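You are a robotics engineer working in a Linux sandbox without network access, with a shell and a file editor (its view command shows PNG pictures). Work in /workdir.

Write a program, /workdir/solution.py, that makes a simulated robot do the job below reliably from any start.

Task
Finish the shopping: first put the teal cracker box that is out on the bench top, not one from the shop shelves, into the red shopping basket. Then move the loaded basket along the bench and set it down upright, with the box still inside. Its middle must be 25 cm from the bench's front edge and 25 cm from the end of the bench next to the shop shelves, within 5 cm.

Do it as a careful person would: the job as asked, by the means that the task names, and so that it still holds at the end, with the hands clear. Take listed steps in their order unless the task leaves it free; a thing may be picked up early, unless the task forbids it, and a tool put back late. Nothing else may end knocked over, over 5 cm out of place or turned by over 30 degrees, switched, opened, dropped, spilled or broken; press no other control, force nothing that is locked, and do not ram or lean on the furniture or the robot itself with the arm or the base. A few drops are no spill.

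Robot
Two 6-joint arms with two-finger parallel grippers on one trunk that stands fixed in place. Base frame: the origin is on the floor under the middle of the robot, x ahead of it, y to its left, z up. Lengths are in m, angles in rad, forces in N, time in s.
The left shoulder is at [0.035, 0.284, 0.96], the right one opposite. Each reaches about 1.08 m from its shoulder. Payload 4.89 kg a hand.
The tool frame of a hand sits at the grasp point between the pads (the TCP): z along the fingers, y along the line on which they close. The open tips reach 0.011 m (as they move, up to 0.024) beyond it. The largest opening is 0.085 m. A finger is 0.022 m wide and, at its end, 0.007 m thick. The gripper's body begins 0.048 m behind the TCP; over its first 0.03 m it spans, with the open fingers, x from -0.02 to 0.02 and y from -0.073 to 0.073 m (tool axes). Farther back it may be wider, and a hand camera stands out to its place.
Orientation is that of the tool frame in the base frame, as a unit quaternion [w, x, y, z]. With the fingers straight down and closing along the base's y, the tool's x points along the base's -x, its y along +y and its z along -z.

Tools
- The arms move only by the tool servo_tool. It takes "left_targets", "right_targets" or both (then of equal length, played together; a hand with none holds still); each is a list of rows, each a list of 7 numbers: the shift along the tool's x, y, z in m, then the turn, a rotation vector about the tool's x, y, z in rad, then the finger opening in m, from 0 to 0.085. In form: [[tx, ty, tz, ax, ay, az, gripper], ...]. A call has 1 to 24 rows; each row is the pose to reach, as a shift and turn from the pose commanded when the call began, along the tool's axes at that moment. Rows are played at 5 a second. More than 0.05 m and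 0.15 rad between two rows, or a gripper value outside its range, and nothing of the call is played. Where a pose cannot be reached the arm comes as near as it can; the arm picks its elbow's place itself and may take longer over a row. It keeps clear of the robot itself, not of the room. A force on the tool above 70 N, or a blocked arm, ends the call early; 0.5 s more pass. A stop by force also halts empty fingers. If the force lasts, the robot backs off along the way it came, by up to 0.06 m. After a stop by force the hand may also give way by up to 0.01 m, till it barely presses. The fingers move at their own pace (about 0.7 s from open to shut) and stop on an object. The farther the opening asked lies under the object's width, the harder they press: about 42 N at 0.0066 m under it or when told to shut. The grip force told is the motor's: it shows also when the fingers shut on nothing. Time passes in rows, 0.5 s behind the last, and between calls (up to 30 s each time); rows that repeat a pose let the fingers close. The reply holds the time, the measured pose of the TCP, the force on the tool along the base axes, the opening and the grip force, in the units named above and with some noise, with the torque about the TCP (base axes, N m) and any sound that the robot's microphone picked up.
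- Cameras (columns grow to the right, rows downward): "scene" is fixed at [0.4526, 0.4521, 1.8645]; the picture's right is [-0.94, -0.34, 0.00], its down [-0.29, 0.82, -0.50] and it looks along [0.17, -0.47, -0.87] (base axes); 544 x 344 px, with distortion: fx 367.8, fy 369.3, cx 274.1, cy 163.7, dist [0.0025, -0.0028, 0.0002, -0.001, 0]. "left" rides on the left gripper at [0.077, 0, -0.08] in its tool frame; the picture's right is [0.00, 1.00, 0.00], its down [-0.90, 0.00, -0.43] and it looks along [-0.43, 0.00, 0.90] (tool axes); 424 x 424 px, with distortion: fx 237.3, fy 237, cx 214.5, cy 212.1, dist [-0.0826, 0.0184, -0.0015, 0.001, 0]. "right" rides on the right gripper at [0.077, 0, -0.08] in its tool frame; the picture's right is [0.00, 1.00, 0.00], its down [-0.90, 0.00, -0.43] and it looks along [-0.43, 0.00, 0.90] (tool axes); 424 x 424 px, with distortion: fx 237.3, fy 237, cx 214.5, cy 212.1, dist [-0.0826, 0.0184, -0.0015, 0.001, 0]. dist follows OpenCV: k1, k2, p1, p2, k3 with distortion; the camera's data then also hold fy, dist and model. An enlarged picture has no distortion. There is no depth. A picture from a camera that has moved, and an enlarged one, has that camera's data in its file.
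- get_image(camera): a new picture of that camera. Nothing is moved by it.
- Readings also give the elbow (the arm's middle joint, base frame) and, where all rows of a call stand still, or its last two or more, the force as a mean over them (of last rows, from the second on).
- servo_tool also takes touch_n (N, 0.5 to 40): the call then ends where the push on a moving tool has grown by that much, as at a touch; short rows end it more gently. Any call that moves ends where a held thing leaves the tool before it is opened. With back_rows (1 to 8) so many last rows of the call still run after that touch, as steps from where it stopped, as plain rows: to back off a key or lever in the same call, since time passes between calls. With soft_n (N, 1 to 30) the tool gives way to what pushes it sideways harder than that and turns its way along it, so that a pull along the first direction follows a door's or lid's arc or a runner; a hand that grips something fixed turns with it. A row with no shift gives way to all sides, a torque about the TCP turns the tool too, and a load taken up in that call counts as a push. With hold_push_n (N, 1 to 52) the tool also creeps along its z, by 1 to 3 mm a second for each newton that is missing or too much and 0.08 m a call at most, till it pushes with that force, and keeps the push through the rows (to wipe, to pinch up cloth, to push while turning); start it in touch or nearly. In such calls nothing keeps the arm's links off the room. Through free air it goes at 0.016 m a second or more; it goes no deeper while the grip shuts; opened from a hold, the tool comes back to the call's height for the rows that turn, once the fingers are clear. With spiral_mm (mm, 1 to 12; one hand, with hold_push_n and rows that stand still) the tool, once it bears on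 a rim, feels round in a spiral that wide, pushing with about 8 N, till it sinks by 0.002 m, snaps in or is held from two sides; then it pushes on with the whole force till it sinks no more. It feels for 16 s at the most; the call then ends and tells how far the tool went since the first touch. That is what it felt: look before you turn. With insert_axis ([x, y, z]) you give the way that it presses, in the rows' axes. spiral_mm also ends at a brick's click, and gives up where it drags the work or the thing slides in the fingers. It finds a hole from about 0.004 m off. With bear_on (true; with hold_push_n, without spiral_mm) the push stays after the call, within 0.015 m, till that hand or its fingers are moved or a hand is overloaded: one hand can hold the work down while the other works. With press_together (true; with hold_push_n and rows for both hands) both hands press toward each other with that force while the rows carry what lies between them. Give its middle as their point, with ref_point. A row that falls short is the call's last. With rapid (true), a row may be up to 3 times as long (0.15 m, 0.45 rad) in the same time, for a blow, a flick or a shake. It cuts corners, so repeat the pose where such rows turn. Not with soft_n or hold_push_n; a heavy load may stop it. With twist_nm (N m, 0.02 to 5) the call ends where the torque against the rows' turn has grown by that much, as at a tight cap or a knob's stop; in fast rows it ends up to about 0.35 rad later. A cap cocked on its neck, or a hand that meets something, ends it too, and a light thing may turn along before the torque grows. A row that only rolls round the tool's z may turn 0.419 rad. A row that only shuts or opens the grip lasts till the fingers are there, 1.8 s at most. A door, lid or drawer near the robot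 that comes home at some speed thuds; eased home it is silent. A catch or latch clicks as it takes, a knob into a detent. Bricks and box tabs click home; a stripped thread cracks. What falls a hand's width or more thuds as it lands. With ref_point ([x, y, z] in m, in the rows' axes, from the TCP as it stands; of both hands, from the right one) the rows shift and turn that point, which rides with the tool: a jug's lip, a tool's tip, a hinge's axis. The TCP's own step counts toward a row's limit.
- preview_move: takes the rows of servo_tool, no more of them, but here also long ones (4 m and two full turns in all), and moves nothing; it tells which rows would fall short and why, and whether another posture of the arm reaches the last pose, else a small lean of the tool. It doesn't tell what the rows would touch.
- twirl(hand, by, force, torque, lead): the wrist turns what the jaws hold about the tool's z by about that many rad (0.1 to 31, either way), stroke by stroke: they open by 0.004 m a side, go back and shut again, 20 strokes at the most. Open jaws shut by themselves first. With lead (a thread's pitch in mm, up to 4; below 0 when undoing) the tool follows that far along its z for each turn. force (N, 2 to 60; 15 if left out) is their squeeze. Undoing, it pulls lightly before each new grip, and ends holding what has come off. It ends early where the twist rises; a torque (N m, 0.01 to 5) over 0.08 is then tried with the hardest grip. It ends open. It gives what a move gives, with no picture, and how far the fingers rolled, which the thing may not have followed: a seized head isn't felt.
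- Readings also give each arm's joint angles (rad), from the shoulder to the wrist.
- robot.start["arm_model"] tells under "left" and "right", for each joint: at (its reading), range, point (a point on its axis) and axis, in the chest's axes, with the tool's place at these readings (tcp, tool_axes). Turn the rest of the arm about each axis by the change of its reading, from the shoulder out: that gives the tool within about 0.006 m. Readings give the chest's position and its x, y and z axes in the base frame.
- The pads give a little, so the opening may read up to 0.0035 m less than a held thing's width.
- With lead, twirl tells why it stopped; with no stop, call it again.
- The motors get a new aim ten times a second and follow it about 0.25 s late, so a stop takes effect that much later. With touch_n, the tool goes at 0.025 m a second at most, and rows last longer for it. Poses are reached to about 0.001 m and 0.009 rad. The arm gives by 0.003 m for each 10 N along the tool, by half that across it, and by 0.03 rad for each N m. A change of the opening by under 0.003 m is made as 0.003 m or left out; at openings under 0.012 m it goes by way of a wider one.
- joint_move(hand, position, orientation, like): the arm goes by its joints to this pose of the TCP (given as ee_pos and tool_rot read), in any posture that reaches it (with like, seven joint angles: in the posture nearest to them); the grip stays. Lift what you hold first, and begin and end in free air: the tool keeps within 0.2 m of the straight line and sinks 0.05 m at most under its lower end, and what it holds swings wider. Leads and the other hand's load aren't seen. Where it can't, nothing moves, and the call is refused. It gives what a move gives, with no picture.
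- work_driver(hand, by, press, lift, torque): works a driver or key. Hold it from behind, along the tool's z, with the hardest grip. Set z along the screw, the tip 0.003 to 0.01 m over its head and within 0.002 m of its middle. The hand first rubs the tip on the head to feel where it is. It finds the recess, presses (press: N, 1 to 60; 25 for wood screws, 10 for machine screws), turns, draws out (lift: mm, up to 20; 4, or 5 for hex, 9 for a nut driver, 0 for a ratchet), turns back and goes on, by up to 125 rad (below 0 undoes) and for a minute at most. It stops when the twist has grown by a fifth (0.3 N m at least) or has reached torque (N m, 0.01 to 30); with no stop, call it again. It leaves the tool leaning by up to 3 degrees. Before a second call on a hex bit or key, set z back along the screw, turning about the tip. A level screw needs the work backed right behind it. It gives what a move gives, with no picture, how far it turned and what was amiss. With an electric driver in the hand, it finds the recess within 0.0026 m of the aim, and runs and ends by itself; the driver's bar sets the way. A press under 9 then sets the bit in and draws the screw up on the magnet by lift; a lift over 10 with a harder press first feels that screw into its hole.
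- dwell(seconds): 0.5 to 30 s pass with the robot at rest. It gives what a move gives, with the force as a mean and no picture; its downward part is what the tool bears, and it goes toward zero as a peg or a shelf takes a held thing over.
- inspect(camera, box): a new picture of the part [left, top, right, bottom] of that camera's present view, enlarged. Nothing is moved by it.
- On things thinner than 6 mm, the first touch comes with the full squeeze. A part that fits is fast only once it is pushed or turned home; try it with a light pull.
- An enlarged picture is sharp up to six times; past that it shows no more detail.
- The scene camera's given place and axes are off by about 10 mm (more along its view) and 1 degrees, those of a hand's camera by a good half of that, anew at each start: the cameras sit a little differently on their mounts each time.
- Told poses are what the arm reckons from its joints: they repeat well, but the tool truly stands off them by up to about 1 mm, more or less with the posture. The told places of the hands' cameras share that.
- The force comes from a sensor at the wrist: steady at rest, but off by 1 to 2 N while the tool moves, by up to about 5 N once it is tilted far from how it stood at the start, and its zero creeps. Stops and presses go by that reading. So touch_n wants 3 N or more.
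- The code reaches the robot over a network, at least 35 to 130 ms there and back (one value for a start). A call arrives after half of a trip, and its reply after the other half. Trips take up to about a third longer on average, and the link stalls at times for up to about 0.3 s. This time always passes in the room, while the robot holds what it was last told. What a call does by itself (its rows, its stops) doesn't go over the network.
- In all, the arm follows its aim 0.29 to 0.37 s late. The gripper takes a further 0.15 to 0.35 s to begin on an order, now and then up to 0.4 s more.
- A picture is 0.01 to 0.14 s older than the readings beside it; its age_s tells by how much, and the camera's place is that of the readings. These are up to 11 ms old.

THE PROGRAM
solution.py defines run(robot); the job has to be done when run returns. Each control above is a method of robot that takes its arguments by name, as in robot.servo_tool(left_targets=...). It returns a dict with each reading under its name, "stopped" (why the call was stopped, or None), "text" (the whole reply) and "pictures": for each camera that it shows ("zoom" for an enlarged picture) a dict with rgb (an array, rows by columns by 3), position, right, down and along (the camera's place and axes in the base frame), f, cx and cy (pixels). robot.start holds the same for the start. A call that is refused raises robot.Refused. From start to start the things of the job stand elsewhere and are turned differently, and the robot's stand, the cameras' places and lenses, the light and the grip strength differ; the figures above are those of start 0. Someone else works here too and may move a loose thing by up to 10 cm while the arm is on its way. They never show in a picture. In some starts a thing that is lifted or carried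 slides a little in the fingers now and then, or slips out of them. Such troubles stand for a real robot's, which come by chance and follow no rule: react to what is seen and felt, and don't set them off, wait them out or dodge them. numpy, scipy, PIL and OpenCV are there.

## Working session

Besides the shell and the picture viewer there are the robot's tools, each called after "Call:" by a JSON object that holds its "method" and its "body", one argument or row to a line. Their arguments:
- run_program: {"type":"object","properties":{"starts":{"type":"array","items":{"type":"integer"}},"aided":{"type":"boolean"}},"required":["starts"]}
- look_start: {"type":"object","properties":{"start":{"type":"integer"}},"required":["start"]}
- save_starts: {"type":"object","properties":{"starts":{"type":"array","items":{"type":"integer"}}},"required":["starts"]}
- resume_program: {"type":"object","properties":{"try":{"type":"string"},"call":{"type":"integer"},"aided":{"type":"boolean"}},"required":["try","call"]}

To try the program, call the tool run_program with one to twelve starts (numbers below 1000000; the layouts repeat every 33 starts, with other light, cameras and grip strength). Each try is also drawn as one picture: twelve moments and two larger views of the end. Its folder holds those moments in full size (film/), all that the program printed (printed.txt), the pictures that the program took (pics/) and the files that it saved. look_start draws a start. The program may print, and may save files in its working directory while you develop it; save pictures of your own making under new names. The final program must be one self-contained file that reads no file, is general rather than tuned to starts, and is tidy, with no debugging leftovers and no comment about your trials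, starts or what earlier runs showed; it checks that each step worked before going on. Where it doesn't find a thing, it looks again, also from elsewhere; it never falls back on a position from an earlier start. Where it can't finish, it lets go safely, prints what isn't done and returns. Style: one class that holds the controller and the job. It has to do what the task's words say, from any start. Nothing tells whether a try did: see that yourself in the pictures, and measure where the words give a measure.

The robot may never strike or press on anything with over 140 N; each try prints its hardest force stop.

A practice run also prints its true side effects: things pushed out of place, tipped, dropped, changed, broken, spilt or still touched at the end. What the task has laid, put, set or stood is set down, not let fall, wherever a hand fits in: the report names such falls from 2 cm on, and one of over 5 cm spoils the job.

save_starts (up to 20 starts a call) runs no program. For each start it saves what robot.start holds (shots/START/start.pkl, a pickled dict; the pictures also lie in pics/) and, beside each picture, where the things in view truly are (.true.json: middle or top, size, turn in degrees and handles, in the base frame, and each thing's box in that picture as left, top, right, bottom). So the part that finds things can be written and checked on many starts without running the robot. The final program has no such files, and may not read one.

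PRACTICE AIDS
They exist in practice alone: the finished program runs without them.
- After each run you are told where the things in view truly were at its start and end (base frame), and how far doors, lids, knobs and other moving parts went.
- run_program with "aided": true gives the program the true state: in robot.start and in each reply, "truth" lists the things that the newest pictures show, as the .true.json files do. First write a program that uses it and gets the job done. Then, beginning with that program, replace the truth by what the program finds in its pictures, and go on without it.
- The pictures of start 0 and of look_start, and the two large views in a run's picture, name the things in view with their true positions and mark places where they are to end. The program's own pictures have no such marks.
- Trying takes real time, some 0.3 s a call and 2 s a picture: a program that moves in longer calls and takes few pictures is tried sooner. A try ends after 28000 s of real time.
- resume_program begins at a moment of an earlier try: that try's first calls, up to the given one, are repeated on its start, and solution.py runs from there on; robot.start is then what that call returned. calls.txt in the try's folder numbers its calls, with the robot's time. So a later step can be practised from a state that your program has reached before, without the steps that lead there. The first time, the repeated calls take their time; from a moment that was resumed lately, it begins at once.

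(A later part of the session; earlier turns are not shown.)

```bash
cd /workdir; cat dev/p0_head.py dev/p1_see.py
```

```text
"""Put the teal cracker box into the red basket, then carry the basket to the end of the bench."""
from collections import Counter, namedtuple
from itertools import combinations, product

import cv2
import numpy as np
from scipy.ndimage import gaussian_filter1d, map_coordinates, maximum_filter1d, uniform_filter, uniform_filter1d
from scipy.optimize import minimize
from scipy.spatial.transform import Rotation

HANDS = ("left", "right")
OTHER = {"left": "right", "right": "left"}
AHEAD, LEFT, UP = np.eye(3)

# The things of the job, in metres. A thing's frame has x along its length and z upward.
BENCH_Z = 0.86
UPRIGHT, ON_EDGE, FLAT = (0.127, 0.055, 0.212), (0.212, 0.055, 0.127), (0.212, 0.127, 0.055)
BOX_GRIP = 16                           # N; much more would crush the box
BOX_SHARE = 0.37                        # of the loaded basket's weight
BASKET_HEIGHT = 0.23
BASKET_FLOOR = 0.004
RIM = np.array([0.215, 0.150])          # half sizes of the rim's outside
RIM_MIDDLE = RIM - 0.0065
RIM_CORNER = 0.045
FOOT = np.array([0.172, 0.107])         # half sizes of the basket's underside
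WALL_LEAN = np.radians(8)
HANDLE_TOP = BASKET_HEIGHT + 0.010      # the handles lie folded on the rim
CARRY_HEIGHT = 0.03
GOAL = np.array([0.25, -0.25, 0])       # from the bench's front corner at the shelves
GOAL_TOLERANCE = 0.025
ROUNDS = 16
PATIENCE = 4                            # the job is given up when the same setback has come this often

# Blocks that the arms keep out of (least and greatest x, y, z), measured from that corner.
FURNITURE = np.array([
    [(0, -3, -1), (1, 0, 0.04)],                    # the bench and the small things on it
    [(0.43, -3, 0), (1, -0.85, 0.10)],              # the till's keys
    [(0.48, -3, 0), (1, -0.42, 0.20)],              # the scanner and the carton
    [(0.52, -3, 0), (1, -0.72, 0.40)],              # the till's display
    [(0.09, -3, 0), (0.17, -1.195, 0.185)],         # other goods
    [(0.27, 0.135, -1), (3, 3, 2)]])                # the shelves

# The hand.
OPEN = 0.085
RIM_OPEN = 0.058
HOVER = 0.09                            # a hand waits this far back from a grip
CAMERA = np.array([[0, -0.9024, -0.4309, 0.0768], [1, 0, 0, 0], [0, -0.4309, 0.9024, -0.0803], [0, 0, 0, 1]])
NEAREST = 0.01                          # a camera shows nothing nearer
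HAND_BALLS = np.array([                 # x, y, z, radius in the tool frame
    [0, 0, -0.26, 0.05], [0, 0, -0.19, 0.046], [0, 0, -0.145, 0.042], [0, 0, -0.11, 0.04],
    [0.05, 0, -0.098, 0.014], [0.082, 0, -0.088, 0.028],
    [0, 0.052, -0.068, 0.022], [0, -0.052, -0.068, 0.022],
    [0, 0.05, -0.03, 0.016], [0, -0.05, -0.03, 0.016], [0, 0.046, 0, 0.014], [0, -0.046, 0, 0.014]])
FINGER_BALLS = 6

Limb = namedtuple("Limb", "base upper fore offset wrist hand limits")
View = namedtuple("View", "rgb eye matrix free")
Colour = namedtuple("Colour", "hue hue_range chroma doubt")
Shape = namedtuple("Shape", "colour size height parts")
Sighting = namedtuple("Sighting", "shape pose seen match spill")


class Trouble(Exception):
    """A step did not work."""


# ---------------------------------------------------------------- geometry

def unit(v):
    return v / np.linalg.norm(v, axis=-1, keepdims=True)


def dot(a, b):
    return np.sum(a * b, axis=-1)


def frame(place=(0, 0, 0), turn=(0, 0, 0)):
    """Poses (4 x 4) from places and rotation vectors."""
    place, turn = np.broadcast_arrays(np.asarray(place, float), np.asarray(turn, float))
    pose = np.tile(np.eye(4), place.shape[:-1] + (1, 1))
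    pose[..., :3, :3] = Rotation.from_rotvec(turn.reshape(-1, 3).copy()).as_matrix().reshape(turn.shape + (3,))
    pose[..., :3, 3] = place
    return pose


def aimed(place, z, x):
    """Poses with the given z axis and the x axis nearest to the given one."""
    place, z, x = np.broadcast_arrays(np.asarray(place, float), unit(z), x)
    x = unit(x - z * dot(x, z)[..., None])
    pose = frame(place)
    pose[..., :3, :3] = np.stack([x, np.cross(z, x), z], axis=-1)
    return pose


def level(x, y, z, yaw):
    return frame(np.stack(np.broadcast_arrays(x, y, z), axis=-1), np.multiply.outer(yaw, UP))


def yaw_of(pose):
    return np.arctan2(pose[..., 1, 0], pose[..., 0, 0])


def placed(pose, points):
    return points @ np.swapaxes(pose[..., :3, :3], -1, -2) + pose[..., None, :3, 3]


def raised(pose, height):
    return frame(UP * height) @ pose


def offset_to(start, end):
    """Shift and rotation vector, in the axes of start, that lead to end."""
    step = np.linalg.inv(start) @ end
    return step[..., :3, 3], Rotation.from_matrix(step[..., :3, :3]).as_rotvec()


def apart(a, b):
    return [np.linalg.norm(part) for part in offset_to(a, b)]


def eased(rows):
    """Shares of a way for rows that begin and end gently; the longest is 1.5 times the mean."""
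    t = np.arange(1, rows + 1) / rows
    return t * t * (3 - 2 * t)


def grid(*axes):
    return [g.ravel() for g in np.meshgrid(*axes, indexing="ij")]


def ring(half, corner, height, steps=5):
    """Points round a level rectangle with rounded corners."""
    points = []
    for k, signs in enumerate([(1, 1), (-1, 1), (-1, -1), (1, -1)]):
        for a in (k + np.linspace(0, 1, steps)) * np.pi / 2:
            points.append([*((half - corner) * signs + corner * np.array([np.cos(a), np.sin(a)])), height])
    return np.array(points)


def rim_distance(points):
    """Signed level distance from the middle of the rim, for points in the basket's frame."""
    over = np.abs(points[..., :2]) - (RIM_MIDDLE - RIM_CORNER)
    return np.linalg.norm(np.maximum(over, 0), axis=-1) + np.minimum(over.max(axis=-1), 0) - RIM_CORNER


def wall_distance(points):
    """The same from the basket's leaning wall, at the height of each point."""
    return rim_distance(points) + np.tan(WALL_LEAN) * np.maximum(BASKET_HEIGHT - points[..., 2], 0)


def pinch(top, down, along, lean, room):
    """Grips on an edge at `top`, leaning along it (above 0 the camera is uppermost).

    The edge comes no farther into the hand than `room` behind the grasp point.
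    """
    cos, sin = np.cos(lean)[..., None], np.sin(lean)[..., None]
    depth = room * cos - 0.02 * np.abs(sin)
    return aimed(top + depth * down, cos * down + sin * along, cos * along - sin * down)


def standoff(grip):
    """Where a hand waits before and after a grip: back along its fingers, and above the basket."""
    pose = grip @ frame(-HOVER * UP)
    pose[..., 2, 3] = np.maximum(pose[..., 2, 3], BENCH_Z + HANDLE_TOP + 0.035)
    return pose


def downward(x, y):
    return aimed([x, y, BENCH_Z + 0.47], -UP, -AHEAD)


CUBE = np.array(list(product((-0.5, 0.5), repeat=3)))
TEAL = Colour(hue=172, hue_range=26, chroma=0.17, doubt=0.25)
RED = Colour(hue=-2, hue_range=18, chroma=0.3, doubt=0.4)
BOXES = [Shape(TEAL, size, BENCH_Z + size[2] / 2, [(1, CUBE * size)]) for size in (UPRIGHT, ON_EDGE, FLAT)]
BASKET = Shape(RED, (*(2 * RIM), BASKET_HEIGHT), BENCH_Z, [
    (1, np.vstack([ring(RIM, RIM_CORNER, BASKET_HEIGHT), ring(RIM, RIM_CORNER, BASKET_HEIGHT - 0.02),
                   ring(FOOT, 0.025, 0.002)])),
    (-2, ring(RIM - 0.001, RIM_CORNER, BASKET_HEIGHT + 0.004)),         # the dark handles lie between these two
    (2, ring(RIM - 0.011, RIM_CORNER - 0.01, BASKET_HEIGHT + 0.004))])
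PARKED = {"left": downward(0.42, 0.42), "right": downward(0.42, -0.45)}


# ---------------------------------------------------------------- kinematics

def limb_from(model, chest):
    """Link lengths and joint limits of an arm with three parallel joints."""
    points, across = np.array(model["point"]) + chest, unit(np.array(model["axis"][1]))

    def length(v):
        return np.linalg.norm(v - across * dot(v, across))

    return Limb(base=points[0], upper=length(points[3] - points[1]), fore=length(points[4] - points[3]),
                offset=dot(points[5] - points[0], across), wrist=abs(dot(points[6] - points[5], model["axis"][5])),
                hand=dot(np.array(model["tcp"]) + chest - points[5], np.array(model["tool_axes"][2])),
                limits=np.array([[-1.4, 1.4], model["range"][1], model["range"][3], [-0.1, 3.4], [-1.15, 1.15],
                                 np.array(model["range"][6]) * 0.985]))


def joints_for(limb, pose):
    """Elbow-up joint angles (heading, shoulder, elbow, pitch, swing, roll) and the reach to spare."""
    x, z = pose[..., :3, 0], pose[..., :3, 2]
    centre = pose[..., :3, 3] - limb.hand * z - limb.base
    radius = np.maximum(np.hypot(centre[..., 0], centre[..., 1]), abs(limb.offset))
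    heading = np.arctan2(centre[..., 1], centre[..., 0]) - np.arcsin(limb.offset / radius)
    forward = np.stack([np.cos(heading), np.sin(heading), 0 * heading], axis=-1)
    across = np.cross(UP, forward)
    tilt = np.arctan2(-dot(z, forward), -z[..., 2])
    link = np.cos(tilt)[..., None] * forward - np.sin(tilt)[..., None] * UP
    wrist = centre - limb.wrist * link
    out, high = dot(wrist, forward), wrist[..., 2]
    span = np.hypot(out, high)
    elbow = np.arccos(np.clip((span**2 - limb.upper**2 - limb.fore**2) / (2 * limb.upper * limb.fore), -1, 1))
    shoulder = np.arctan2(out, high) - np.arctan2(limb.fore * np.sin(elbow), limb.upper + limb.fore * np.cos(elbow))
    joints = np.stack([heading, shoulder, elbow, shoulder + elbow - tilt, np.arcsin(np.clip(dot(z, across), -1, 1)),
                       np.arctan2(-dot(x, np.cross(z, link)), -dot(x, link))], axis=-1)
    allowed = np.all((joints >= limb.limits[:, 0]) & (joints <= limb.limits[:, 1]), axis=-1)
    return joints, np.where(allowed, limb.upper + limb.fore - span, -1.0)


def arm_at(limb, joints):
    """The tool's pose, and balls (middles, radii) that cover the arm from the shoulder to the fingers."""
    heading, shoulder, elbow, pitch, swing, roll = np.moveaxis(joints, -1, 0)[..., None]
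    forward = np.cos(heading) * AHEAD + np.sin(heading) * LEFT
    across = np.cross(UP, forward)

    def leaning(angle):
        return np.sin(angle) * forward + np.cos(angle) * UP

    tilt = shoulder + elbow - pitch
    upper, fore, link = limb.upper * leaning(shoulder), limb.fore * leaning(shoulder + elbow), leaning(tilt + np.pi / 2)
    side, wrist = limb.offset * across, limb.base + upper + fore
    z = np.sin(swing) * across - np.cos(swing) * leaning(tilt)
    pose = aimed(wrist + side + limb.wrist * link + limb.hand * z, z,
                 -np.cos(roll) * link - np.sin(roll) * np.cross(z, link))
    balls = [(limb.base + side + t * upper, 0.07) for t in (0.5, 0.75, 1.0)]
    balls += [(limb.base + upper + t * fore, 0.05) for t in np.linspace(0, 0.85, 7)]
    balls += [(wrist + t * side, 0.05) for t in (-0.12, 0.45)] + [(wrist + side + t * link, 0.05) for t in (-0.02, 0.04)]
    middles = np.concatenate([np.stack([b[0] for b in balls], axis=-2), placed(pose, HAND_BALLS[:, :3])], axis=-2)
    return pose, middles, np.concatenate([[b[1] for b in balls], HAND_BALLS[:, 3]])


def gap_between(first, second):
    """Least gap between two sets of balls."""
    (a, a_radii), (b, b_radii) = first, second
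    gaps = np.linalg.norm(a[..., :, None, :] - b[..., None, :, :], axis=-1) - a_radii[:, None] - b_radii
    return gaps.min(axis=(-1, -2))



# ---------------------------------------------------------------- seeing

def undistorted(picture):
    matrix = np.array([[picture["f"], 0, picture["cx"]], [0, picture["fy"], picture["cy"]], [0, 0, 1]])
    return cv2.undistort(picture["rgb"], matrix, np.array(picture["dist"])), matrix


def pixels(eye, matrix, points):
    """Where points appear in the picture of a camera with the pose `eye`."""
    seen = (points - eye[..., None, :3, 3]) @ eye[..., :3, :3]
    return (seen[..., :2] / np.maximum(seen[..., 2:], NEAREST)) @ matrix[:2, :2] + matrix[:2, 2]


def sampled(image, at):
    return map_coordinates(image, [at[..., 1], at[..., 0]], order=1, mode="nearest")


def camera_mount(pictures, opening):
    """The hand camera's pose in the tool frame, from where the edges of the open fingers appear."""
    images = [undistorted(picture) for picture in pictures]
    matrix = images[0][1]
    light = cv2.GaussianBlur(np.max([rgb.max(axis=2) for rgb, _ in images], axis=0).astype(np.float32), (0, 0), 0.8)
    light = np.log(np.minimum(light, 125) + 15)
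    edge, way = [], []
    for side in (1, -1):
        inner, outer = side * opening / 2, side * (opening / 2 + 0.007)
        chain = np.array([[0.011, outer, 0.002], [0.011, outer, 0.011], [0.011, inner, 0.011],
                          [-0.011, inner, 0.011], [-0.011, inner, -0.02]])
        for a, b, count in zip(chain, chain[1:], (3, 4, 8, 12)):
            edge += [a + (b - a) * t for t in (np.arange(count) + 0.5) / count]
            way += [side * (b - a)] * count
    edge = np.array(edge)
    along = pixels(CAMERA, matrix, edge + 0.01 * np.array(way)) - pixels(CAMERA, matrix, edge)
    outward = unit(along[:, ::-1] * [-1, 1])
    mount = CAMERA
    for span, count, reach in ((0.024, 25, 3.5), (0.003, 13, 1.5), (0.0006, 7, 1.2)):
        mounts = frame(np.stack(grid(*[np.linspace(-span, span, count)] * 3), axis=-1)) @ mount
        at = pixels(mounts, matrix, edge)
        contrast = sampled(light, at + reach * outward) - sampled(light, at - reach * outward)
        mount = mounts[np.argmax(contrast.sum(axis=-1))]
    return mount


def outline(view, points):
    """Mask of the convex outline of points, as far as it lies before the camera."""
    mask = np.zeros(view.free.shape, np.uint8)
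    depth = (points - view.eye[:3, 3]) @ view.eye[:3, 2] - NEAREST
    front = depth > 0
    if not front.any():
        return mask
    if not front.all():
        shares = depth[front, None] / (depth[front, None] - depth[~front])
        cuts = points[front, None] + shares[..., None] * (points[~front] - points[front, None])
        points = np.vstack([points[front], *cuts])
    corners = np.int32(np.rint(16 * pixels(view.eye, view.matrix, points)))
    return cv2.fillConvexPoly(mask, cv2.convexHull(corners), 1, cv2.LINE_8, 4)


def view_from(picture, mount, blockers):
    """A picture without distortion or colour cast. `blockers` are sets of points round what hides the scene."""
    rgb, matrix = undistorted(picture)
    eye = frame(picture["position"])
    eye[:3, :3] = np.column_stack([picture["right"], picture["down"], picture["along"]])
    view = View(rgb.astype(np.float32), eye @ np.linalg.inv(CAMERA) @ mount, matrix, np.ones(rgb.shape[:2], bool))
    for points in blockers:
        view.free[outline(view, points) > 0] = False
    bright, dim = view.rgb.max(axis=2), view.rgb.min(axis=2)
    grey = view.rgb[(dim > 0.72 * bright) & (dim > 70) & (bright < 250)]
    if len(grey) > 1000:
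        view.rgb[:] /= np.median(grey / grey.mean(axis=1, keepdims=True), axis=0)
    return view


def finger_parts(opening):
    """Corners of blocks that cover the fingers and the palm, in the tool frame."""
    pad = opening / 2
    blocks = [((-0.013, 0.013), (pad - 0.002, pad + 0.014), (-0.025, 0.013 + 0.16 * (OPEN - opening))),
              ((-0.022, 0.022), (pad / 2 + 0.012, pad / 2 + 0.055), (-0.06, -0.024 + 0.16 * (OPEN - opening))),
              ((-0.03, 0.02), (0, 0.04), (-0.06, -0.045))]
    return [np.array(list(product(*block))) * [1, side, 1] for block in blocks for side in (1, -1)]


def coloured(view, colour):
    """From 0 to 1, how much each pixel has the colour."""
    rgb = cv2.GaussianBlur(view.rgb, (0, 0), 0.7)
    hue, _, value = cv2.split(cv2.cvtColor(rgb, cv2.COLOR_RGB2HSV))
    chroma = (value - rgb.min(axis=2)) / (value + 20)
    off_hue = np.abs((hue - colour.hue + 180) % 360 - 180)
    return np.clip((colour.hue_range - off_hue) / 6, 0, 1) * np.clip(2 * chroma / colour.chroma - 1.5, 0, 1) * view.free


def fit(views, shape, guesses):
    """The level pose, near one of the guesses, whose outline best covers the shape's colour; and its score."""
    evidence = [np.float32((coloured(view, shape.colour) - shape.colour.doubt) * view.free) for view in views]

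    def moved(pose, change):
        return frame([change[0], change[1], 0]) @ pose @ frame(turn=UP * change[2] * 2 / shape.size[0])

    def loss(change, start, parts):
        pose = moved(start, change)
        return -sum(weight * cv2.sumElems(cv2.copyTo(image, outline(view, placed(pose, points))))[0]
                    for view, image in zip(views, evidence) for weight, points in parts)

    def improved(starts, step, parts):
        options = dict(initial_simplex=step * np.eye(4, 3, -1), xatol=abs(step) / 20, fatol=np.inf, maxfev=120)
        found = [minimize(loss, np.zeros(3), (start, parts), "Nelder-Mead", options=options) for start in starts]
        best = np.argmin([result.fun for result in found])
        return moved(starts[best], found[best].x), -found[best].fun

    rough = improved(guesses, 0.03, shape.parts[:1])[0]
    again = improved([rough], -0.02, shape.parts[:1])[0]
    pose = improved([guesses[0], rough, again], 0.01, shape.parts)[0]
    return improved([pose], -0.005, shape.parts)


def guesses_from(views, shape, bench_end):
    """Poses on the bench that put the shape on the largest patches of its colour."""
    middle = BENCH_Z + shape.size[2] / 2
    spots = []
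    for view in views:
        mask = cv2.morphologyEx(np.uint8(coloured(view, shape.colour) > 0.5), cv2.MORPH_CLOSE, np.ones((7, 7)))
        _, _, stats, centres = cv2.connectedComponentsWithStats(mask)
        for area, centre in zip(stats[1:, cv2.CC_STAT_AREA], centres[1:]):
            ray = view.eye[:3, :3] @ np.linalg.solve(view.matrix, [*centre, 1])
            x, y, _ = view.eye[:3, 3] + ray * (middle - view.eye[2, 3]) / min(ray[2], -0.1)
            if area > 150 and y < bench_end:
                spots.append((area, x, y))
    return [level(x, y, shape.height, yaw) for _, x, y in sorted(spots, reverse=True)[:2]
            for yaw in np.radians([0, 45, 90, 135])]


def agreement(views, shape, pose):
    """Shares of the shape's outline that are in view and that have its colour, and of that colour close outside."""
    whole, seen, inside, around, outside = np.full(5, 1e-6)
    for view in views:
        colour, points = coloured(view, shape.colour), placed(pose, shape.parts[0][1])
        mask = outline(view, points)
        wider = cv2.dilate(mask, np.ones((21, 21))) > cv2.dilate(mask, np.ones((9, 9)))
        whole += cv2.contourArea(cv2.convexHull(np.float32(pixels(view.eye, view.matrix, points))))
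        seen += np.sum(mask * view.free)
        inside += np.sum(mask * colour)
        around += np.sum(wider * view.free)
        outside += np.sum(wider * colour)
    return seen / whole, inside / (seen + 100), outside / (around + 100)


def sight(views, shapes, last=None, bench_end=np.inf):
    """The shape and pose that explain the views best, or None.

    Near ties go to the first shape, and of two equal turns to the one nearer the last pose.
    """
    found = []
    for shape in shapes:
        guesses = [] if last is None else [level(*last[:2, 3], shape.height, yaw_of(last))]
        guesses += guesses_from(views, shape, bench_end)
        if guesses:
            pose, score = fit(views, shape, guesses)
            found.append((score * (1.1 if shape is shapes[0] else 1), shape, pose))
    if not found:
        return None
    score, shape, pose = max(found, key=lambda result: result[0])
    if last is not None and dot(pose[:3, 0], last[:3, 0]) < 0:
        pose = pose @ frame(turn=np.pi * UP)
    return Sighting(shape, pose, *agreement(views, shape, pose)) if score > 100 else None


def certain(sighting, seen):
    """Whether a sighting fits its pictures well, with at least that share of the thing in view."""
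    return sighting is not None and sighting.seen > seen and sighting.match > 0.42 and sighting.spill < 0.08


def in_place(views, shape, pose, slack):
    """Whether close views show the shape's colour at this pose, and its main patch stays within the outline."""
    points = shape.parts[0][1]
    wider = placed(pose, points + slack * np.sign(points) * [1, 1, 0])
    for view in views:
        _, labels = cv2.connectedComponents(np.uint8(coloured(view, shape.colour) > 0.5))
        areas = np.bincount(labels.ravel(), minlength=2)[1:]
        if np.sum(outline(view, wider)[labels == 1 + np.argmax(areas)]) <= 0.95 * areas.max():
            return False
    return agreement(views, shape, pose)[1] > 0.25


def bench_corner(view, beyond):
    """The bench's front corner past y = `beyond`: two sharp edges round a plain patch. Also how clear it is."""
    cell, run = 0.003, 80
    x, y = np.meshgrid(np.arange(0.15, 1.0, cell), np.arange(1.1, beyond - run * cell, -cell), indexing="ij")
    at = np.float32(pixels(view.eye, view.matrix, np.stack([x, y, 0 * x + BENCH_Z], axis=-1)))
    clear = cv2.erode(np.uint8(view.free & (coloured(view, RED) < 0.1)), np.ones((11, 11)))
    clear = cv2.erode(cv2.remap(clear, at, None, cv2.INTER_NEAREST), np.ones((7, 7)))[..., None]
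    red, green, blue = cv2.split(np.log(cv2.remap(view.rgb, at, None, cv2.INTER_LINEAR) + 20))
    tones = np.dstack([green, 3 * (red - blue)])
    edges, inside = [], 0.002
    for axis in (0, 1):
        slopes = np.clip(gaussian_filter1d(gaussian_filter1d(tones, 1.2, axis, order=1), 2, 1 - axis), -0.03, 0.03)
        slopes = uniform_filter1d(slopes * clear, run, 1 - axis, origin=-run // 2)
        edge = np.linalg.norm(slopes, axis=-1) - np.linalg.norm(gaussian_filter1d(slopes, 4, axis), axis=-1)
        edges.append(np.maximum(edge, 0))
        inside += np.roll(maximum_filter1d(edges[-1], 50, axis, origin=-25), -4, axis)
    clarity = np.sqrt(edges[0] * edges[1]) / inside * uniform_filter(np.float32(clear[..., 0]), 50, origin=-25)
    clarity[y < beyond] = 0
    best = np.unravel_index(np.argmax(clarity), clarity.shape)
    return np.array([x[best], y[best]]), clarity[best]
```

```bash
cd /workdir; cat dev/p2_ctrl.py
```

```text
class Shopper:
    """Controller of the two arms, and the job."""

    def __init__(self, robot):
        self.robot = robot
        self.reading = robot.start
        chest = np.array(robot.start["chest position"])
        self.limb = {hand: limb_from(robot.start["arm_model"][hand], chest) for hand in HANDS}
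        self.aim = {hand: self.measured(hand) for hand in HANDS}
        self.opening = dict.fromkeys(HANDS, OPEN)
        self.mount = dict.fromkeys(HANDS, CAMERA)
        self.unloaded = {}              # for each hand that is at a grip, its upward force before it took hold
        self.variety = 0                # after setbacks, views and grips other than the best get their turn
        self.random = np.random.default_rng(0)
        self.corner = None
        self.basket = None
        self.box = None
        self.box_shape = BOXES[0]
        self.retakes = 2                # tries that are left for a box that has fallen into the basket
        self.grip = None                # the right hand's pose in the box's frame, while it holds the box

    # ------------------------------------------------------------ moving

    def measured(self, hand):
        w, x, y, z = self.reading[hand + "_tool_rot"]
        return frame(self.reading[hand + "_ee_pos"], Rotation.from_quat([x, y, z, w]).as_rotvec())

    def play(self, paths, **options):
        """Run hands through their poses, one to a row, while the other keeps its aim. False if a call was stopped."""
        count = len(next(iter(paths.values())))
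        paths = {hand: paths.get(hand, np.array([self.aim[hand]] * count)) for hand in HANDS}
        for first in range(0, count, 24):
            steps = {hand: offset_to(self.aim[hand], paths[hand][first:first + 24]) for hand in HANDS}
            rows = {hand + "_targets": [[*row, self.opening[hand]] for row in np.hstack(steps[hand]).tolist()]
                    for hand in HANDS}
            self.reading = self.robot.servo_tool(**rows, **options)
            self.aim = {hand: self.aim_after(hand, paths[hand][:first + 24][-1]) for hand in HANDS}
            if self.reading["stopped"]:
                return False
        return True

    def aim_after(self, hand, goal):
        """The commanded pose after a call: its goal, a place on the way there after a touch, or where the hand is."""
        if not self.reading["stopped"]:
            return goal
        if "row's line" not in self.reading["stopped"]:
            return self.measured(hand)
        way, gone = ((pose - self.aim[hand])[:3, 3] for pose in (goal, self.measured(hand)))
        return frame(way * dot(gone, way) / (dot(way, way) + 1e-9)) @ self.aim[hand]

    def sweep(self, paths, step=0.045, **options):
        """Follow finely drawn paths together from where the hands are, starting and ending gently."""
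        paths = {hand: np.concatenate([[self.aim[hand]], path]) for hand, path in paths.items()}
        paces = [np.maximum(np.linalg.norm(shift, axis=-1) / step, np.linalg.norm(turn, axis=-1) / (3 * step))
                 for shift, turn in (offset_to(path[:-1], path[1:]) for path in paths.values())]
        way = np.concatenate([[0], np.cumsum(np.max(paces, axis=0) + 1e-9)])
        at = np.interp(eased(int(1.5 * way[-1]) + 1) * way[-1], way, np.arange(len(way)))
        before = np.minimum(at.astype(int), len(way) - 2)
        share = (at - before)[:, None]
        rows = {}
        for hand, path in paths.items():
            shift, turn = offset_to(path[before], path[before + 1])
            rows[hand] = path[before] @ frame(shift * share, turn * share)
        return self.play(rows, **options)

    def line(self, goals, step=0.03, **options):
        return self.sweep({hand: [goal] for hand, goal in goals.items()}, step, **options)

    def set_fingers(self, hands, opening):
        self.opening.update(dict.fromkeys(hands, opening))
        self.play({hand: np.array([self.aim[hand]] * 3) for hand in hands})

    def upward_forces(self, hands):
        self.reading = self.robot.dwell(seconds=0.6)
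        return {hand: self.reading[hand + "_mean force"][2] for hand in hands}

    def route(self, goals):
        """Paths through free air to the goals, directly or by a detour; None if there are none."""
        now = {hand: joints_for(self.limb[hand], self.aim[hand])[0] for hand in HANDS}
        ends = {hand: joints_for(self.limb[hand], goals.get(hand, self.aim[hand]))[0] for hand in HANDS}
        for way in ("direct", "high", "parked"):
            arms = {}
            for hand in HANDS:
                middle = (now[hand] + ends[hand]) / 2
                if hand in goals and way == "high":
                    middle[1] -= 0.2
                if hand in goals and way == "parked":
                    middle[:5] = joints_for(self.limb[hand], PARKED[hand])[0][:5]
                joints = np.concatenate([np.linspace(now[hand], middle, 30), np.linspace(middle, ends[hand], 30)])
                arms[hand] = arm_at(self.limb[hand], joints)
            gaps = [self.clearance(*arms[hand][1:]).min(axis=-1) for hand in goals]
            gaps += [arms[hand][0][:, 2, 3] - BENCH_Z - UPRIGHT[2] - 0.03 for hand in goals]
            gaps.append(gap_between(arms["left"][1:], arms["right"][1:]) - 0.015)
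            if all(gap.min() > min(0.02, gap[0] - 0.003, gap[-1] - 0.003) for gap in gaps):
                return {hand: arms[hand][0] for hand in goals}
        return None

    def park(self):
        """Bring the empty hands out of the way, the one that is free to go first."""
        for hand in HANDS + HANDS:
            if hand not in self.unloaded and apart(self.aim[hand], PARKED[hand])[0] > 0.01:
                paths = self.route({hand: PARKED[hand]})
                if paths is not None:
                    self.sweep(paths)

    def travel(self, goals):
        """Bring empty hands to the goals; if the arms are in each other's way, they are parked first."""
        for _ in range(3):
            for hand in goals:
                shift, turn = apart(self.aim[hand], self.measured(hand))
                if shift > 0.005 or turn > 0.015:
                    self.aim[hand] = self.measured(hand)
            paths = self.route(goals)
            if paths is None:
                self.park()
            elif not self.sweep(paths):
                raise Trouble("an arm met something on its way")
            elif all(apart(self.measured(hand), goal)[0] < 0.005 for hand, goal in goals.items()):
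                return
        raise Trouble("an arm did not get to its place")

    # ------------------------------------------------------------ holding

    def reach_for(self, grips):
        """Feel the way from the standoffs to the grips."""
        self.unloaded = self.upward_forces(grips)
        self.line(grips, touch_n=7)
        if any(apart(self.aim[hand], grip)[0] > 0.006 for hand, grip in grips.items()):
            raise Trouble("a hand met something on the way to its grip")

    def holds(self, hand):
        return (self.reading[hand + "_grasp_force"] > 5
                and self.reading[hand + "_gripper_width"] > max(self.opening[hand] + 0.001, 0.006))

    def bring(self, paths, step, **options):
        """Move what the hands hold."""
        arrived = self.sweep(paths, step, **options)
        if not all(self.holds(hand) for hand in paths):
            raise Trouble("the load slipped out of the fingers")
        if not arrived:
            raise Trouble("the load met something on its way")

    def set_down(self):
        """Lower the hands that hold something until it stands and they no longer bear its weight."""
        touched = False
        for _ in range(14):
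            forces = self.upward_forces(self.unloaded)
            bearing = [hand for hand in forces if self.holds(hand) and forces[hand] < self.unloaded[hand] - 2]
            if not bearing:
                return
            if touched:
                self.line({hand: raised(self.aim[hand], -0.003) for hand in bearing})
            else:
                touched = not self.line({hand: raised(self.aim[hand], -0.05) for hand in bearing}, 0.006, touch_n=4)

    def let_go(self):
        """Set down whatever is held, open the fingers and draw the hands back."""
        hands = list(self.unloaded)
        if hands:
            self.set_down()
            self.set_fingers(hands, OPEN if len(hands) == 1 else RIM_OPEN)
            self.unloaded, self.grip = {}, None
            self.line({hand: standoff(self.aim[hand]) for hand in hands})
        self.opening = dict.fromkeys(HANDS, OPEN)

    # ------------------------------------------------------------ planning

    def clearance(self, middles, radii, basket=None):
        """Gaps from each of an arm's balls to the furniture and the basket."""
        gaps = middles[..., 2] - BENCH_Z - HANDLE_TOP + np.maximum(0.35 - middles[..., 0], 0) * 3
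        if self.corner is not None:
            places = (middles - self.corner)[..., None, :]
            gaps = np.maximum(FURNITURE[:, 0] - places, places - FURNITURE[:, 1]).max(axis=-1).min(axis=-1)
        basket = self.basket if basket is None else basket
        if basket is not None:
            inside = placed(np.linalg.inv(basket), middles)
            above = np.maximum(inside[..., 2] - HANDLE_TOP + 0.006, 0)
            gaps = np.minimum(gaps, np.hypot(wall_distance(inside), above) - 0.006)
        return gaps - radii

    def strain(self, hand, paths, held_basket=None):
        """How near paths (..., poses, 4, 4) come to the arm's limits and to things; inf beyond. Also the arm's balls."""
        joints, spare = joints_for(self.limb[hand], paths)
        _, middles, radii = arm_at(self.limb[hand], joints)
        gaps = self.clearance(middles, radii, held_basket)
        gaps[..., -FINGER_BALLS:] += 0.008 if held_basket is None else np.inf
        gap = gaps.min(axis=-1)
        cost = (15 * np.maximum(0.06 - spare, 0) + 15 * np.maximum(0.025 - gap, 0)
                + np.maximum(np.abs(joints[..., 4]) - 0.7, 0) + np.maximum(np.abs(joints[..., 5]) - 2.7, 0))
        cost = np.where((spare > 0.008) & (gap > 0.004), cost, np.inf).max(axis=-1)
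        wraps = np.any(np.abs(np.diff(joints[..., 5], axis=-1)) > np.pi, axis=-1)
        return np.where(wraps, np.inf, cost + self.variety * self.random.random(cost.shape)), (middles, radii)

    def balls(self, hand, poses):
        """The balls of an arm at all these poses, as one set."""
        _, middles, radii = arm_at(self.limb[hand], joints_for(self.limb[hand], np.reshape(poses, (-1, 4, 4)))[0])
        return middles.reshape(-1, 3), np.tile(radii, len(middles))

    def view_pose(self, hand, target, distance, avoid, elsewhere=False):
        """A pose from which the hand's camera looks down on target, clear of the other hand's poses `avoid`."""
        tilt, side, roll = grid(np.radians([8, 20, 32, 44]), np.radians(np.arange(0, 360, 30)),
                                np.radians(np.arange(0, 360, 30)))
        ray = np.stack([np.sin(tilt) * np.cos(side), np.sin(tilt) * np.sin(side), -np.cos(tilt)], axis=-1)
        eyes = aimed(target - distance * ray, ray, np.stack([np.cos(roll), np.sin(roll), 0 * roll], axis=-1))
        poses = eyes @ frame(turn=-0.24 * AHEAD) @ np.linalg.inv(CAMERA)
        cost, (middles, radii) = self.strain(hand, poses[:, None])
        gap = gap_between((middles[:, 0], radii), self.balls(OTHER[hand], avoid))
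        moves = joints_for(self.limb[hand], poses)[0] - joints_for(self.limb[hand], self.aim[hand])[0]
        cost = cost + 1.5 * tilt**2 + 0.08 * np.abs(moves).sum(axis=-1) + 5 * np.maximum(0.12 - gap, 0)
        cost[(gap < 0.04) | (poses[:, 2, 3] < BENCH_Z + HANDLE_TOP + 0.06)] = np.inf
        if elsewhere:
            cost[np.linalg.norm(eyes[:, :3, 3] - (self.aim[hand] @ CAMERA)[:3, 3], axis=-1) < 0.14] = np.inf
        return poses[np.argmin(cost)] if np.isfinite(cost.min()) else None

    def plan_lift(self, grip):
        """Poses of the box from where it stands to above the rim's height, drawing in if the reach asks for it."""
        t = np.linspace(0, 1, 7)
        draw, side = grid([0, 0.04, 0.08, 0.12, 0.17, 0.22], np.radians([180, 155, 205, 250]))
        shifts = np.stack([np.outer(draw * np.cos(side), t**2), np.outer(draw * np.sin(side), t**2),
                           np.outer(0 * draw + HANDLE_TOP + 0.035, t)], axis=-1)
        paths = frame(shifts) @ self.box
        cost = self.strain("right", paths @ grip)[0] + 4 * draw
        corners = placed(np.linalg.inv(self.basket) @ paths[:, :-1], CUBE * self.box_shape.size)
        gaps = wall_distance(corners) * (-1 if self.in_basket(self.box) else 1)
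        cost += 100 * np.maximum(0.025 - gaps.min(axis=(-1, -2)), 0)
        return paths[np.argmin(cost)], cost.min()

    def plan_drop(self, box, grip):
        """For a box held up at `box`: its poses across to over the basket, its pose in the basket, and the cost."""
        size = self.box_shape.size
        turns = np.radians(np.arange(-180, 181, 15))
        yaws = yaw_of(box) + turns - yaw_of(self.basket)
        extent = np.stack([np.abs(np.cos(yaws)), np.abs(np.sin(yaws))], axis=-1)
        extent = (extent * size[0] + extent[:, ::-1] * size[1]) / 2
        shares = np.stack(grid(*[[0, -0.5, 0.5, -1, 1]] * 2), axis=-1)
        spots, cost = [], 0.06 * np.abs(turns)
        for room, height, weight in ((RIM - 0.055, box[2, 3] - BENCH_Z, 2), (FOOT - 0.03, BASKET_FLOOR + size[2] / 2, 8)):
            xy = (room - extent)[:, None] * shares
            poses = self.basket @ level(xy[..., 0], xy[..., 1], height, yaws[:, None])
            costs = self.strain("right", (poses @ grip)[:, :, None])[0] + weight * np.linalg.norm(xy, axis=-1)
            spots.append(poses[np.arange(len(turns)), np.argmin(costs, axis=1)])
            cost = cost + np.where(np.all(extent < room, axis=-1), costs.min(axis=1), np.inf)
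        over, down = spots
        t = np.linspace(0, 1, 13)
        across = level(*np.moveaxis(box[:3, 3] + (over[:, None, :3, 3] - box[:3, 3]) * t[:, None], -1, 0),
                       yaw_of(box) + np.outer(turns, t))
        cost = cost + self.strain("right", np.concatenate([across, down[:, None]], axis=1) @ grip)[0]
        best = np.argmin(cost)
        return across[best], down[best], cost[best]

    def plan_box_grip(self):
        """The tool's pose in the box's frame, across its top and leaning as the reach asks, and poses on its way.

        None if the box cannot be taken and brought into the basket.
        """
        best = (np.inf, None)
        for side, lean in product((1, -1), np.radians([0, 15, 25, 35, 45, -15])):
            grip = pinch(UP * self.box_shape.size[2] / 2, -UP, side * AHEAD, lean, 0.028)
            lift, cost = self.plan_lift(grip)
            cost += self.strain("right", np.linspace(standoff(self.box @ grip), self.box @ grip, 5))[0] + 1.2 * lean**2
            if cost < best[0]:
                across, down, drop_cost = self.plan_drop(lift[-1], grip)
                if cost + drop_cost < best[0]:
                    best = (cost + drop_cost, (grip, np.array([*across[::4], down]) @ grip))
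        return best[1]

    def carry_path(self, goal, turn, shares):
        """Poses of the basket from where it stands to the goal; it turns only once it is out in the open."""
        start = self.basket[:3, 3]
        return level(start[0] + (goal[0] - start[0]) * np.minimum(2 * shares, 1),
                     start[1] + (goal[1] - start[1]) * shares, BENCH_Z,
                     yaw_of(self.basket) + turn * np.clip(1.5 * shares - 0.5, 0, 1))

    def plan_carry(self, goal):
        """Two grips on the rim (in the basket's frame) with the load's middle between them, and the basket's turn."""
        box = np.linalg.inv(self.basket) @ self.box
        balance = BOX_SHARE * box[:2, 3] * self.in_basket(self.box)
        angles = np.radians(np.arange(0, 360, 5))
        rays = np.stack([np.cos(angles), np.sin(angles)], axis=-1) + 1e-9
        runs = (RIM_MIDDLE - np.sign(rays) * balance) / np.abs(rays)
        spots = balance + rays * runs.min(axis=-1, keepdims=True)
        outward = np.eye(3)[np.argmin(runs, axis=-1)] * np.sign(np.pad(rays, ((0, 0), (0, 1))))
        along = np.cross(UP, outward)
        spots = np.column_stack([spots, np.full(len(spots), BASKET_HEIGHT)])
        from_corner = np.abs(along[:, :2]) @ RIM_MIDDLE - np.abs(dot(spots, along))
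        from_box = np.maximum(np.abs(placed(np.linalg.inv(box), spots)) - np.divide(self.box_shape.size, 2), 0)
        usable = (from_corner > RIM_CORNER + 0.008) & (np.linalg.norm(from_box, axis=-1) > 0.05)
        sides, leans = grid([1, -1], np.radians([0, 15, 25, 35, 42, -15, -25, -35]))
        down = -np.cos(WALL_LEAN) * UP - np.sin(WALL_LEAN) * outward
        grips = pinch(spots[:, None], down[:, None], along[:, None] * sides[:, None], leans, 0.031)
        opposite = (np.arange(len(angles)) + len(angles) // 2) % len(angles)
        index = np.cumsum(usable) - 1
        backs = frame(np.outer([-HOVER, 0, 0, 0, 0, 0, -HOVER], UP))
        best = (np.inf, None, None)
        for turn in np.radians([0, 15, -15, 30, -30, 45, -45, 65, -65, 90, -90]):
            if 0.7 * abs(turn) > best[0]:
                break
            baskets = self.carry_path(goal, turn, np.array([0, 0, 0.25, 0.5, 0.75, 1, 1]))
            baskets[1:-1, 2, 3] += CARRY_HEIGHT
            costs, arms = {}, {}
            for hand in HANDS:
                cost, arms[hand] = self.strain(hand, baskets @ grips[usable][:, :, None] @ backs, baskets)
                costs[hand] = np.full(grips.shape[:2], np.inf)
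                costs[hand][usable] = cost + np.where(leans < 0, 1.3, 0.8) * leans**2
            pairs = costs["right"][:, :, None] + costs["left"][opposite][:, None, :] + 0.7 * abs(turn)
            for spot, right, left in zip(*np.unravel_index(np.argsort(pairs, axis=None)[:300], pairs.shape)):
                if pairs[spot, right, left] >= best[0]:
                    break
                gap = gap_between((arms["right"][0][index[spot], right], arms["right"][1]),
                                  (arms["left"][0][index[opposite[spot]], left], arms["left"][1])).min()
                cost = pairs[spot, right, left] + 10 * max(0.08 - gap, 0)
                if gap > 0.03 and cost < best[0]:
                    best = (cost, {"right": grips[spot, right], "left": grips[opposite[spot], left]}, turn)
        if best[1] is None:
            raise Trouble("the hands cannot carry the basket from where it stands")
        return best[1:]
```

```bash
cd /workdir; cat dev/p3_job.py; cat dev/devtail.py; cat hooks/drop.py
```

```text
    # ------------------------------------------------------------ looking

    def look(self, hand):
        """A view from the hand's camera, without what the fingers, the other arm and a held box hide."""
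        blockers = [placed(self.aim[hand], part) for part in finger_parts(self.reading[hand + "_gripper_width"])]
        blockers += [middle + 1.7 * radius * CUBE for middle, radius in zip(*self.balls(OTHER[hand], self.aim[OTHER[hand]]))]
        if self.grip is not None:
            blockers.append(placed(self.aim["right"] @ np.linalg.inv(self.grip), 1.15 * CUBE * self.box_shape.size))
        return view_from(self.robot.get_image(camera=hand)["pictures"][hand], self.mount[hand], blockers)

    def survey(self):
        """Learn how the cameras sit, roughly where the basket and the box are, and where the bench's corner is."""
        self.travel({"left": downward(0.53, 0.33), "right": downward(0.53, -0.33)})
        for hand in HANDS:
            pictures = [reply["pictures"][hand] for reply in (self.robot.start, self.robot.get_image(camera=hand))]
            self.mount[hand] = camera_mount(pictures, self.reading[hand + "_gripper_width"])
        views = [self.look(hand) for hand in HANDS]
        basket, box = sight(views, [BASKET]), sight(views[1:], BOXES)
        self.basket = basket.pose if certain(basket, 0.1) else None
        self.box = box.pose if box else None
        beyond = 0.15 + (0 if self.basket is None else self.basket[1, 3])
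        corners = [bench_corner(views[0], beyond)]
        for x, y in ((0.56, 0.5), (0.46, 0.42), (0.6, 0.4), (0.46, 0.62), (0.42, 0.25)):
            self.travel({"left": downward(x, y)})
            corners.append(bench_corner(self.look("left"), beyond))
            for (first, first_clarity), (second, second_clarity) in combinations(corners, 2):
                if np.linalg.norm(first - second) < 0.025 and min(first_clarity, second_clarity) > 1.5:
                    self.corner = np.append((first + second) / 2, BENCH_Z)
                    return
        raise Trouble("the bench's corner was not found")

    def search(self, hand, shapes, last, places, distance):
        """Look down on the last known place and then on the others, until two views from apart agree on the thing."""
        for place in ([] if last is None else [last[:3, 3]]) + [self.corner + [x, y, 0] for x, y in places]:
            views = []
            for _ in range(4):
                target = np.append(place[:2], BENCH_Z + 0.15)
                pose = self.view_pose(hand, target, distance, self.aim[OTHER[hand]], elsewhere=bool(views))
                if pose is None:
                    break
                self.travel({hand: pose})
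                views = views[-1:] + [self.look(hand)]
                sighting = sight(views, shapes, last, self.corner[1])
                if len(views) == 2 and certain(sighting, 0.85):
                    return sighting, views
                if sighting is None:
                    break
                place = sighting.pose[:3, 3]
        return None, None

    def find_things(self):
        """Find the basket and the box anew."""
        self.travel({"right": PARKED["right"]})
        basket, views = self.search("left", [BASKET], self.basket, product((0.25, 0.4), (-0.6, -0.3, -0.9)), 0.5)
        if basket is None:
            raise Trouble("the basket was not found")
        self.basket = basket.pose
        box = sight(views, BOXES, None, self.corner[1])
        if box is None or box.match < 0.3 or not self.in_basket(box.pose):
            last = box.pose if certain(box, 0.7) else self.box
            self.travel({"left": PARKED["left"]})
            box = self.search("right", BOXES, last, product((0.15, 0.35), (-1, -0.75, -1.25, -0.5)), 0.36)[0]
        if box is None:
            raise Trouble("the box was not found")
        self.box, self.box_shape = box.pose, box.shape

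    def from_rim(self, box):
        return rim_distance((np.linalg.inv(self.basket) @ box)[:3, 3])

    def in_basket(self, box):
        return self.from_rim(box) < -0.02

    def look_again(self, hand, shape, pose, seen):
        """The pose of a thing as the hand's camera shows it now, and how far that is from where it was."""
        sighting = sight([self.look(hand)], [shape], pose, self.corner[1])
        if not certain(sighting, seen):
            raise Trouble("a thing is no longer where it was")
        shift, turn = apart(pose, sighting.pose)
        return sighting.pose, max(shift, turn * shape.size[0] / 2)

    def confirm(self, hands, shape, pose, slack):
        if not in_place([self.look(hand) for hand in hands], shape, pose, slack):
            raise Trouble("a thing was moved while the hands came near")

    def watch_pose(self, way):
        """A pose for the left hand's camera on the basket, clear of the right hand's way."""
        pose = self.view_pose("left", self.basket[:3, 3] + 0.15 * UP, 0.5, way)
        if pose is None:
            raise Trouble("the left hand has no room to watch the basket")
        return pose

    # ------------------------------------------------------------ the job

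    def grip_box(self, grip, way):
        """Take the box by its top, no harder than needed, while the left hand watches the basket."""
        self.travel({"left": self.watch_pose(way), "right": standoff(self.box @ grip)})
        self.box, moved = self.look_again("right", self.box_shape, self.box, 0.5)
        if moved > 0.015:
            raise Trouble("the box has been moved")
        self.line({"right": standoff(self.box @ grip)})
        self.reach_for({"right": self.box @ grip})
        self.confirm(["right"], self.box_shape, self.box, 0.008)
        for opening in (0.049, 0.046, 0.043, 0.040, 0.037):
            self.set_fingers(["right"], opening)
            if self.reading["right_grasp_force"] > BOX_GRIP:
                break
        if not self.holds("right") or not 0.044 < self.reading["right_gripper_width"] < 0.062:
            raise Trouble("the fingers did not close on the box")
        self.grip = grip

    def stand_box_in_basket(self):
        """Lift the held box over the rim and stand it in the basket. If that cannot be done, it is put back."""
        way = np.array([self.box])
        try:
            self.basket = self.look_again("left", BASKET, self.basket, 0.45)[0]
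            way = self.plan_lift(self.grip)[0]
            self.bring({"right": way @ self.grip}, 0.03)
            self.basket = self.look_again("left", BASKET, self.basket, 0.3)[0]
            for _ in range(4):
                across, down, cost = self.plan_drop(way[-1], self.grip)
                if not np.isfinite(cost):
                    raise Trouble("the basket is out of the box's reach")
                poses = np.array([*across[::4], down]) @ self.grip
                if gap_between(self.balls("left", self.aim["left"]), self.balls("right", poses)) < 0.035:
                    self.travel({"left": self.watch_pose(poses)})
                way = np.concatenate([way, across])
                self.bring({"right": across @ self.grip}, 0.03)
                self.basket, moved = self.look_again("left", BASKET, self.basket, 0.3)
                if moved < 0.015:
                    break
            else:
                raise Trouble("the basket does not stay in its place")
            way = np.concatenate([way, np.linspace(way[-1], down, 5)[1:]])
            self.line({"right": raised(down, 0.015) @ self.grip}, touch_n=7)
            if not self.holds("right") or apart(self.aim["right"], down @ self.grip)[0] > 0.045:
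                raise Trouble("the box did not get down to the basket's floor in the fingers")
            self.box = down
        except Trouble:
            self.box = self.aim["right"] @ np.linalg.inv(self.grip)
            if self.holds("right"):
                here = np.argmin(np.linalg.norm(way[:, :3, 3] - self.box[:3, 3], axis=-1))
                if here > 1:
                    self.sweep({"right": way[here - 1:0:-1] @ self.grip}, 0.03)
                self.box = way[0]
            raise
        self.let_go()

    def load_box(self):
        """Put the box into the basket; where the basket stands in the hand's way, it is set aside a little first."""
        if self.box_shape.size == FLAT:
            raise Trouble("the box lies flat and is too wide for the fingers")
        plan = self.plan_box_grip()
        if plan is not None:
            self.grip_box(*plan)
            self.stand_box_in_basket()
            self.retakes = 0
        elif 0 < self.from_rim(self.box) < 0.12:
            self.carry_basket(self.basket[:3, 3] + 0.06 * LEFT)
        else:
            raise Trouble("the hand cannot get at the box")

    def carry_basket(self, goal):
        """Take the basket by two sides of its rim, so that it stays level, and carry it to the goal."""
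        grips, turn = self.plan_carry(goal)
        self.opening = dict.fromkeys(HANDS, RIM_OPEN)
        self.travel({hand: standoff(self.basket @ grips[hand]) for hand in HANDS})
        self.confirm(HANDS, BASKET, self.basket, 0.012)
        self.reach_for({hand: self.basket @ grips[hand] for hand in HANDS})
        self.confirm(HANDS, BASKET, self.basket, 0.012)
        self.set_fingers(HANDS, 0.0)
        if not all(self.holds(hand) and self.reading[hand + "_gripper_width"] < 0.03 for hand in HANDS):
            raise Trouble("the fingers did not close on the rim")
        path = raised(self.carry_path(goal, turn, np.linspace(0, 1, 31)), CARRY_HEIGHT)
        try:
            self.bring({hand: path[:1] @ grips[hand] for hand in HANDS}, 0.008)
            self.bring({hand: path @ grips[hand] for hand in HANDS}, 0.025)
        finally:
            now = self.aim["left"] @ np.linalg.inv(grips["left"])
            self.basket = level(*now[:2, 3], BENCH_Z, yaw_of(now))
        self.let_go()

    def run(self):
        """Look, do the next step that is open, and look again, until all is done."""
        missing = "the box is not in the basket, and the basket is not at its place"
        setbacks = Counter()
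        for _ in range(ROUNDS):
            try:
                if self.corner is None:
                    self.survey()
                self.find_things()
                off_goal = np.linalg.norm(self.basket[:3, 3] - self.corner - GOAL)
                if not self.in_basket(self.box):
                    self.load_box()
                    continue
                missing = "the loaded basket is not known to stand at its place"
                if self.retakes:
                    self.retakes -= 1
                    self.load_box()
                elif off_goal > GOAL_TOLERANCE:
                    self.carry_basket(self.corner + GOAL)
                else:
                    self.park()
                    print(f"Done: the box is in the basket, which stands {100 * off_goal:.1f} cm from its mark.")
                    return
            except (Trouble, self.robot.Refused) as trouble:
                print(f"Setback: {trouble}.")
                self.let_go()
                self.variety = min(self.variety + 0.1, 0.4)
                setbacks[str(trouble)] += 1
                if setbacks[str(trouble)] == PATIENCE:
                    break
        self.park()
        print(f"Not done: {missing}.")


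def run(robot):
    Shopper(robot).run()


# ---- development only: records what the program saw and did
def run(robot):
    import pickle, functools, time
    out = open('say.txt', 'w'); T = {}; log = []; calls = []; last = {}
    class Proxy:
        start = robot.start; Refused = robot.Refused
        def __getattr__(self, name):
            def call(**k):
                r = getattr(robot, name)(**k)
                for t in r.get('truth', []): T[t['name']] = t
                last['t'] = r.get('time', last.get('t'))
                calls.append(dict(name=name, args=k, aim=dict(S.aim), truth=dict(T), by=[f.name for f in __import__('traceback').extract_stack()[-6:-1]], reading={k: v for k, v in r.items() if k not in ('pictures', 'truth', 'arm_model')}))
                if name == 'get_image': last['pic'] = r['pictures'][k['camera']]
                elif r.get('stopped') or r.get('heard'): print('   stop', (r['stopped'] or '')[:90], r.get('heard'), file=out)
                return r
            return call
    S = Shopper(Proxy())
    def tr(n):
        t = T.get(n); return None if t is None else (t['centre'], t['yaw'], t.get('tilt'))
    def fmt(p): return None if p is None else (p[:3, 3].round(3).tolist(), round(float(np.degrees(yaw_of(p)))))
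    def wrap(name):
        f = getattr(S, name)
        def g(*a, **k):
            try: return f(*a, **k)
            finally:
                r = S.reading
                if name == 'look':
                    log.append(dict(hand=a[0], pic=last['pic'], truth=dict(T), aim=dict(S.aim), grip=S.grip, box=S.box, basket=S.basket, size=S.box_shape.size, mount=S.mount[a[0]], tag=__import__('sys')._getframe(1).f_code.co_name, reading={k: v for k, v in r.items() if k not in ('pictures', 'truth', 'arm_model')}))
                else:
                    print(f"{last.get('t', 0):6.1f} {name:13s}", *[f"{h[0]}:Fz{r[h+'_force'][2]} w{r[h+'_gripper_width']} g{r[h+'_grasp_force']}" for h in S.unloaded], 'box', fmt(S.box), S.box_shape.size[2], tr('butter cracker box') or '', 'bas', fmt(S.basket), tr('shopping basket') or '', file=out, flush=True)
        setattr(S, name, g)
    for name in 'look survey find_things grip_box bring set_down let_go look_again confirm reach_for park'.split(): wrap(name)
    global sight
    plain = sight
    def sight(*a, **k):
        s = plain(*a, **k)
        print('   sight', len(log) - 1, None if s is None else (s.shape.size[2], fmt(s.pose), round(float(s.seen), 2), round(float(s.match), 2), round(float(s.spill), 2)), file=out); return s
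    if 'HOOK' in globals(): HOOK(S, T)
    try: S.run()
    finally:
        print('corner', S.corner, file=out); out.close()
        pickle.dump(dict(log=log, calls=calls, start=dict(robot.start), corner=S.corner), open('log.pkl', 'wb'))


def HOOK(S, T):
    # practice test of the recovery: let the box go once, at a place that depends on the layout
    plain = S.bring; state = dict(n=0)
    case = int(round(abs(S.robot.start['left_ee_pos'][0] + S.robot.start['right_ee_pos'][1]) * 1e4)) % 6
    def bring(paths, step, **o):
        state['n'] += 1
        if state['n'] == 2:
            path = np.array(paths['right']); boxes = path @ np.linalg.inv(S.grip)
            d = rim_distance(placed(np.linalg.inv(S.basket), boxes[:, :3, 3]))
            want = [0.06, 0.04, 0.025, 0.012, -0.01, -0.04][case]
            t = np.linspace(0, len(d) - 1, 200); k = t[np.argmin(np.abs(np.interp(t, np.arange(len(d)), d) - want))]
            i = min(int(k), len(d) - 2); sh, tu = offset_to(path[i], path[i + 1])
            print('test drop at', want)
            S.sweep({'right': np.array([*path[:i + 1], path[i] @ frame(sh * (k - i), tu * (k - i))])}, step)
            S.set_fingers(['right'], 0.07)
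            raise Trouble('test drop')
        return plain(paths, step, **o)
    S.bring = bring
```

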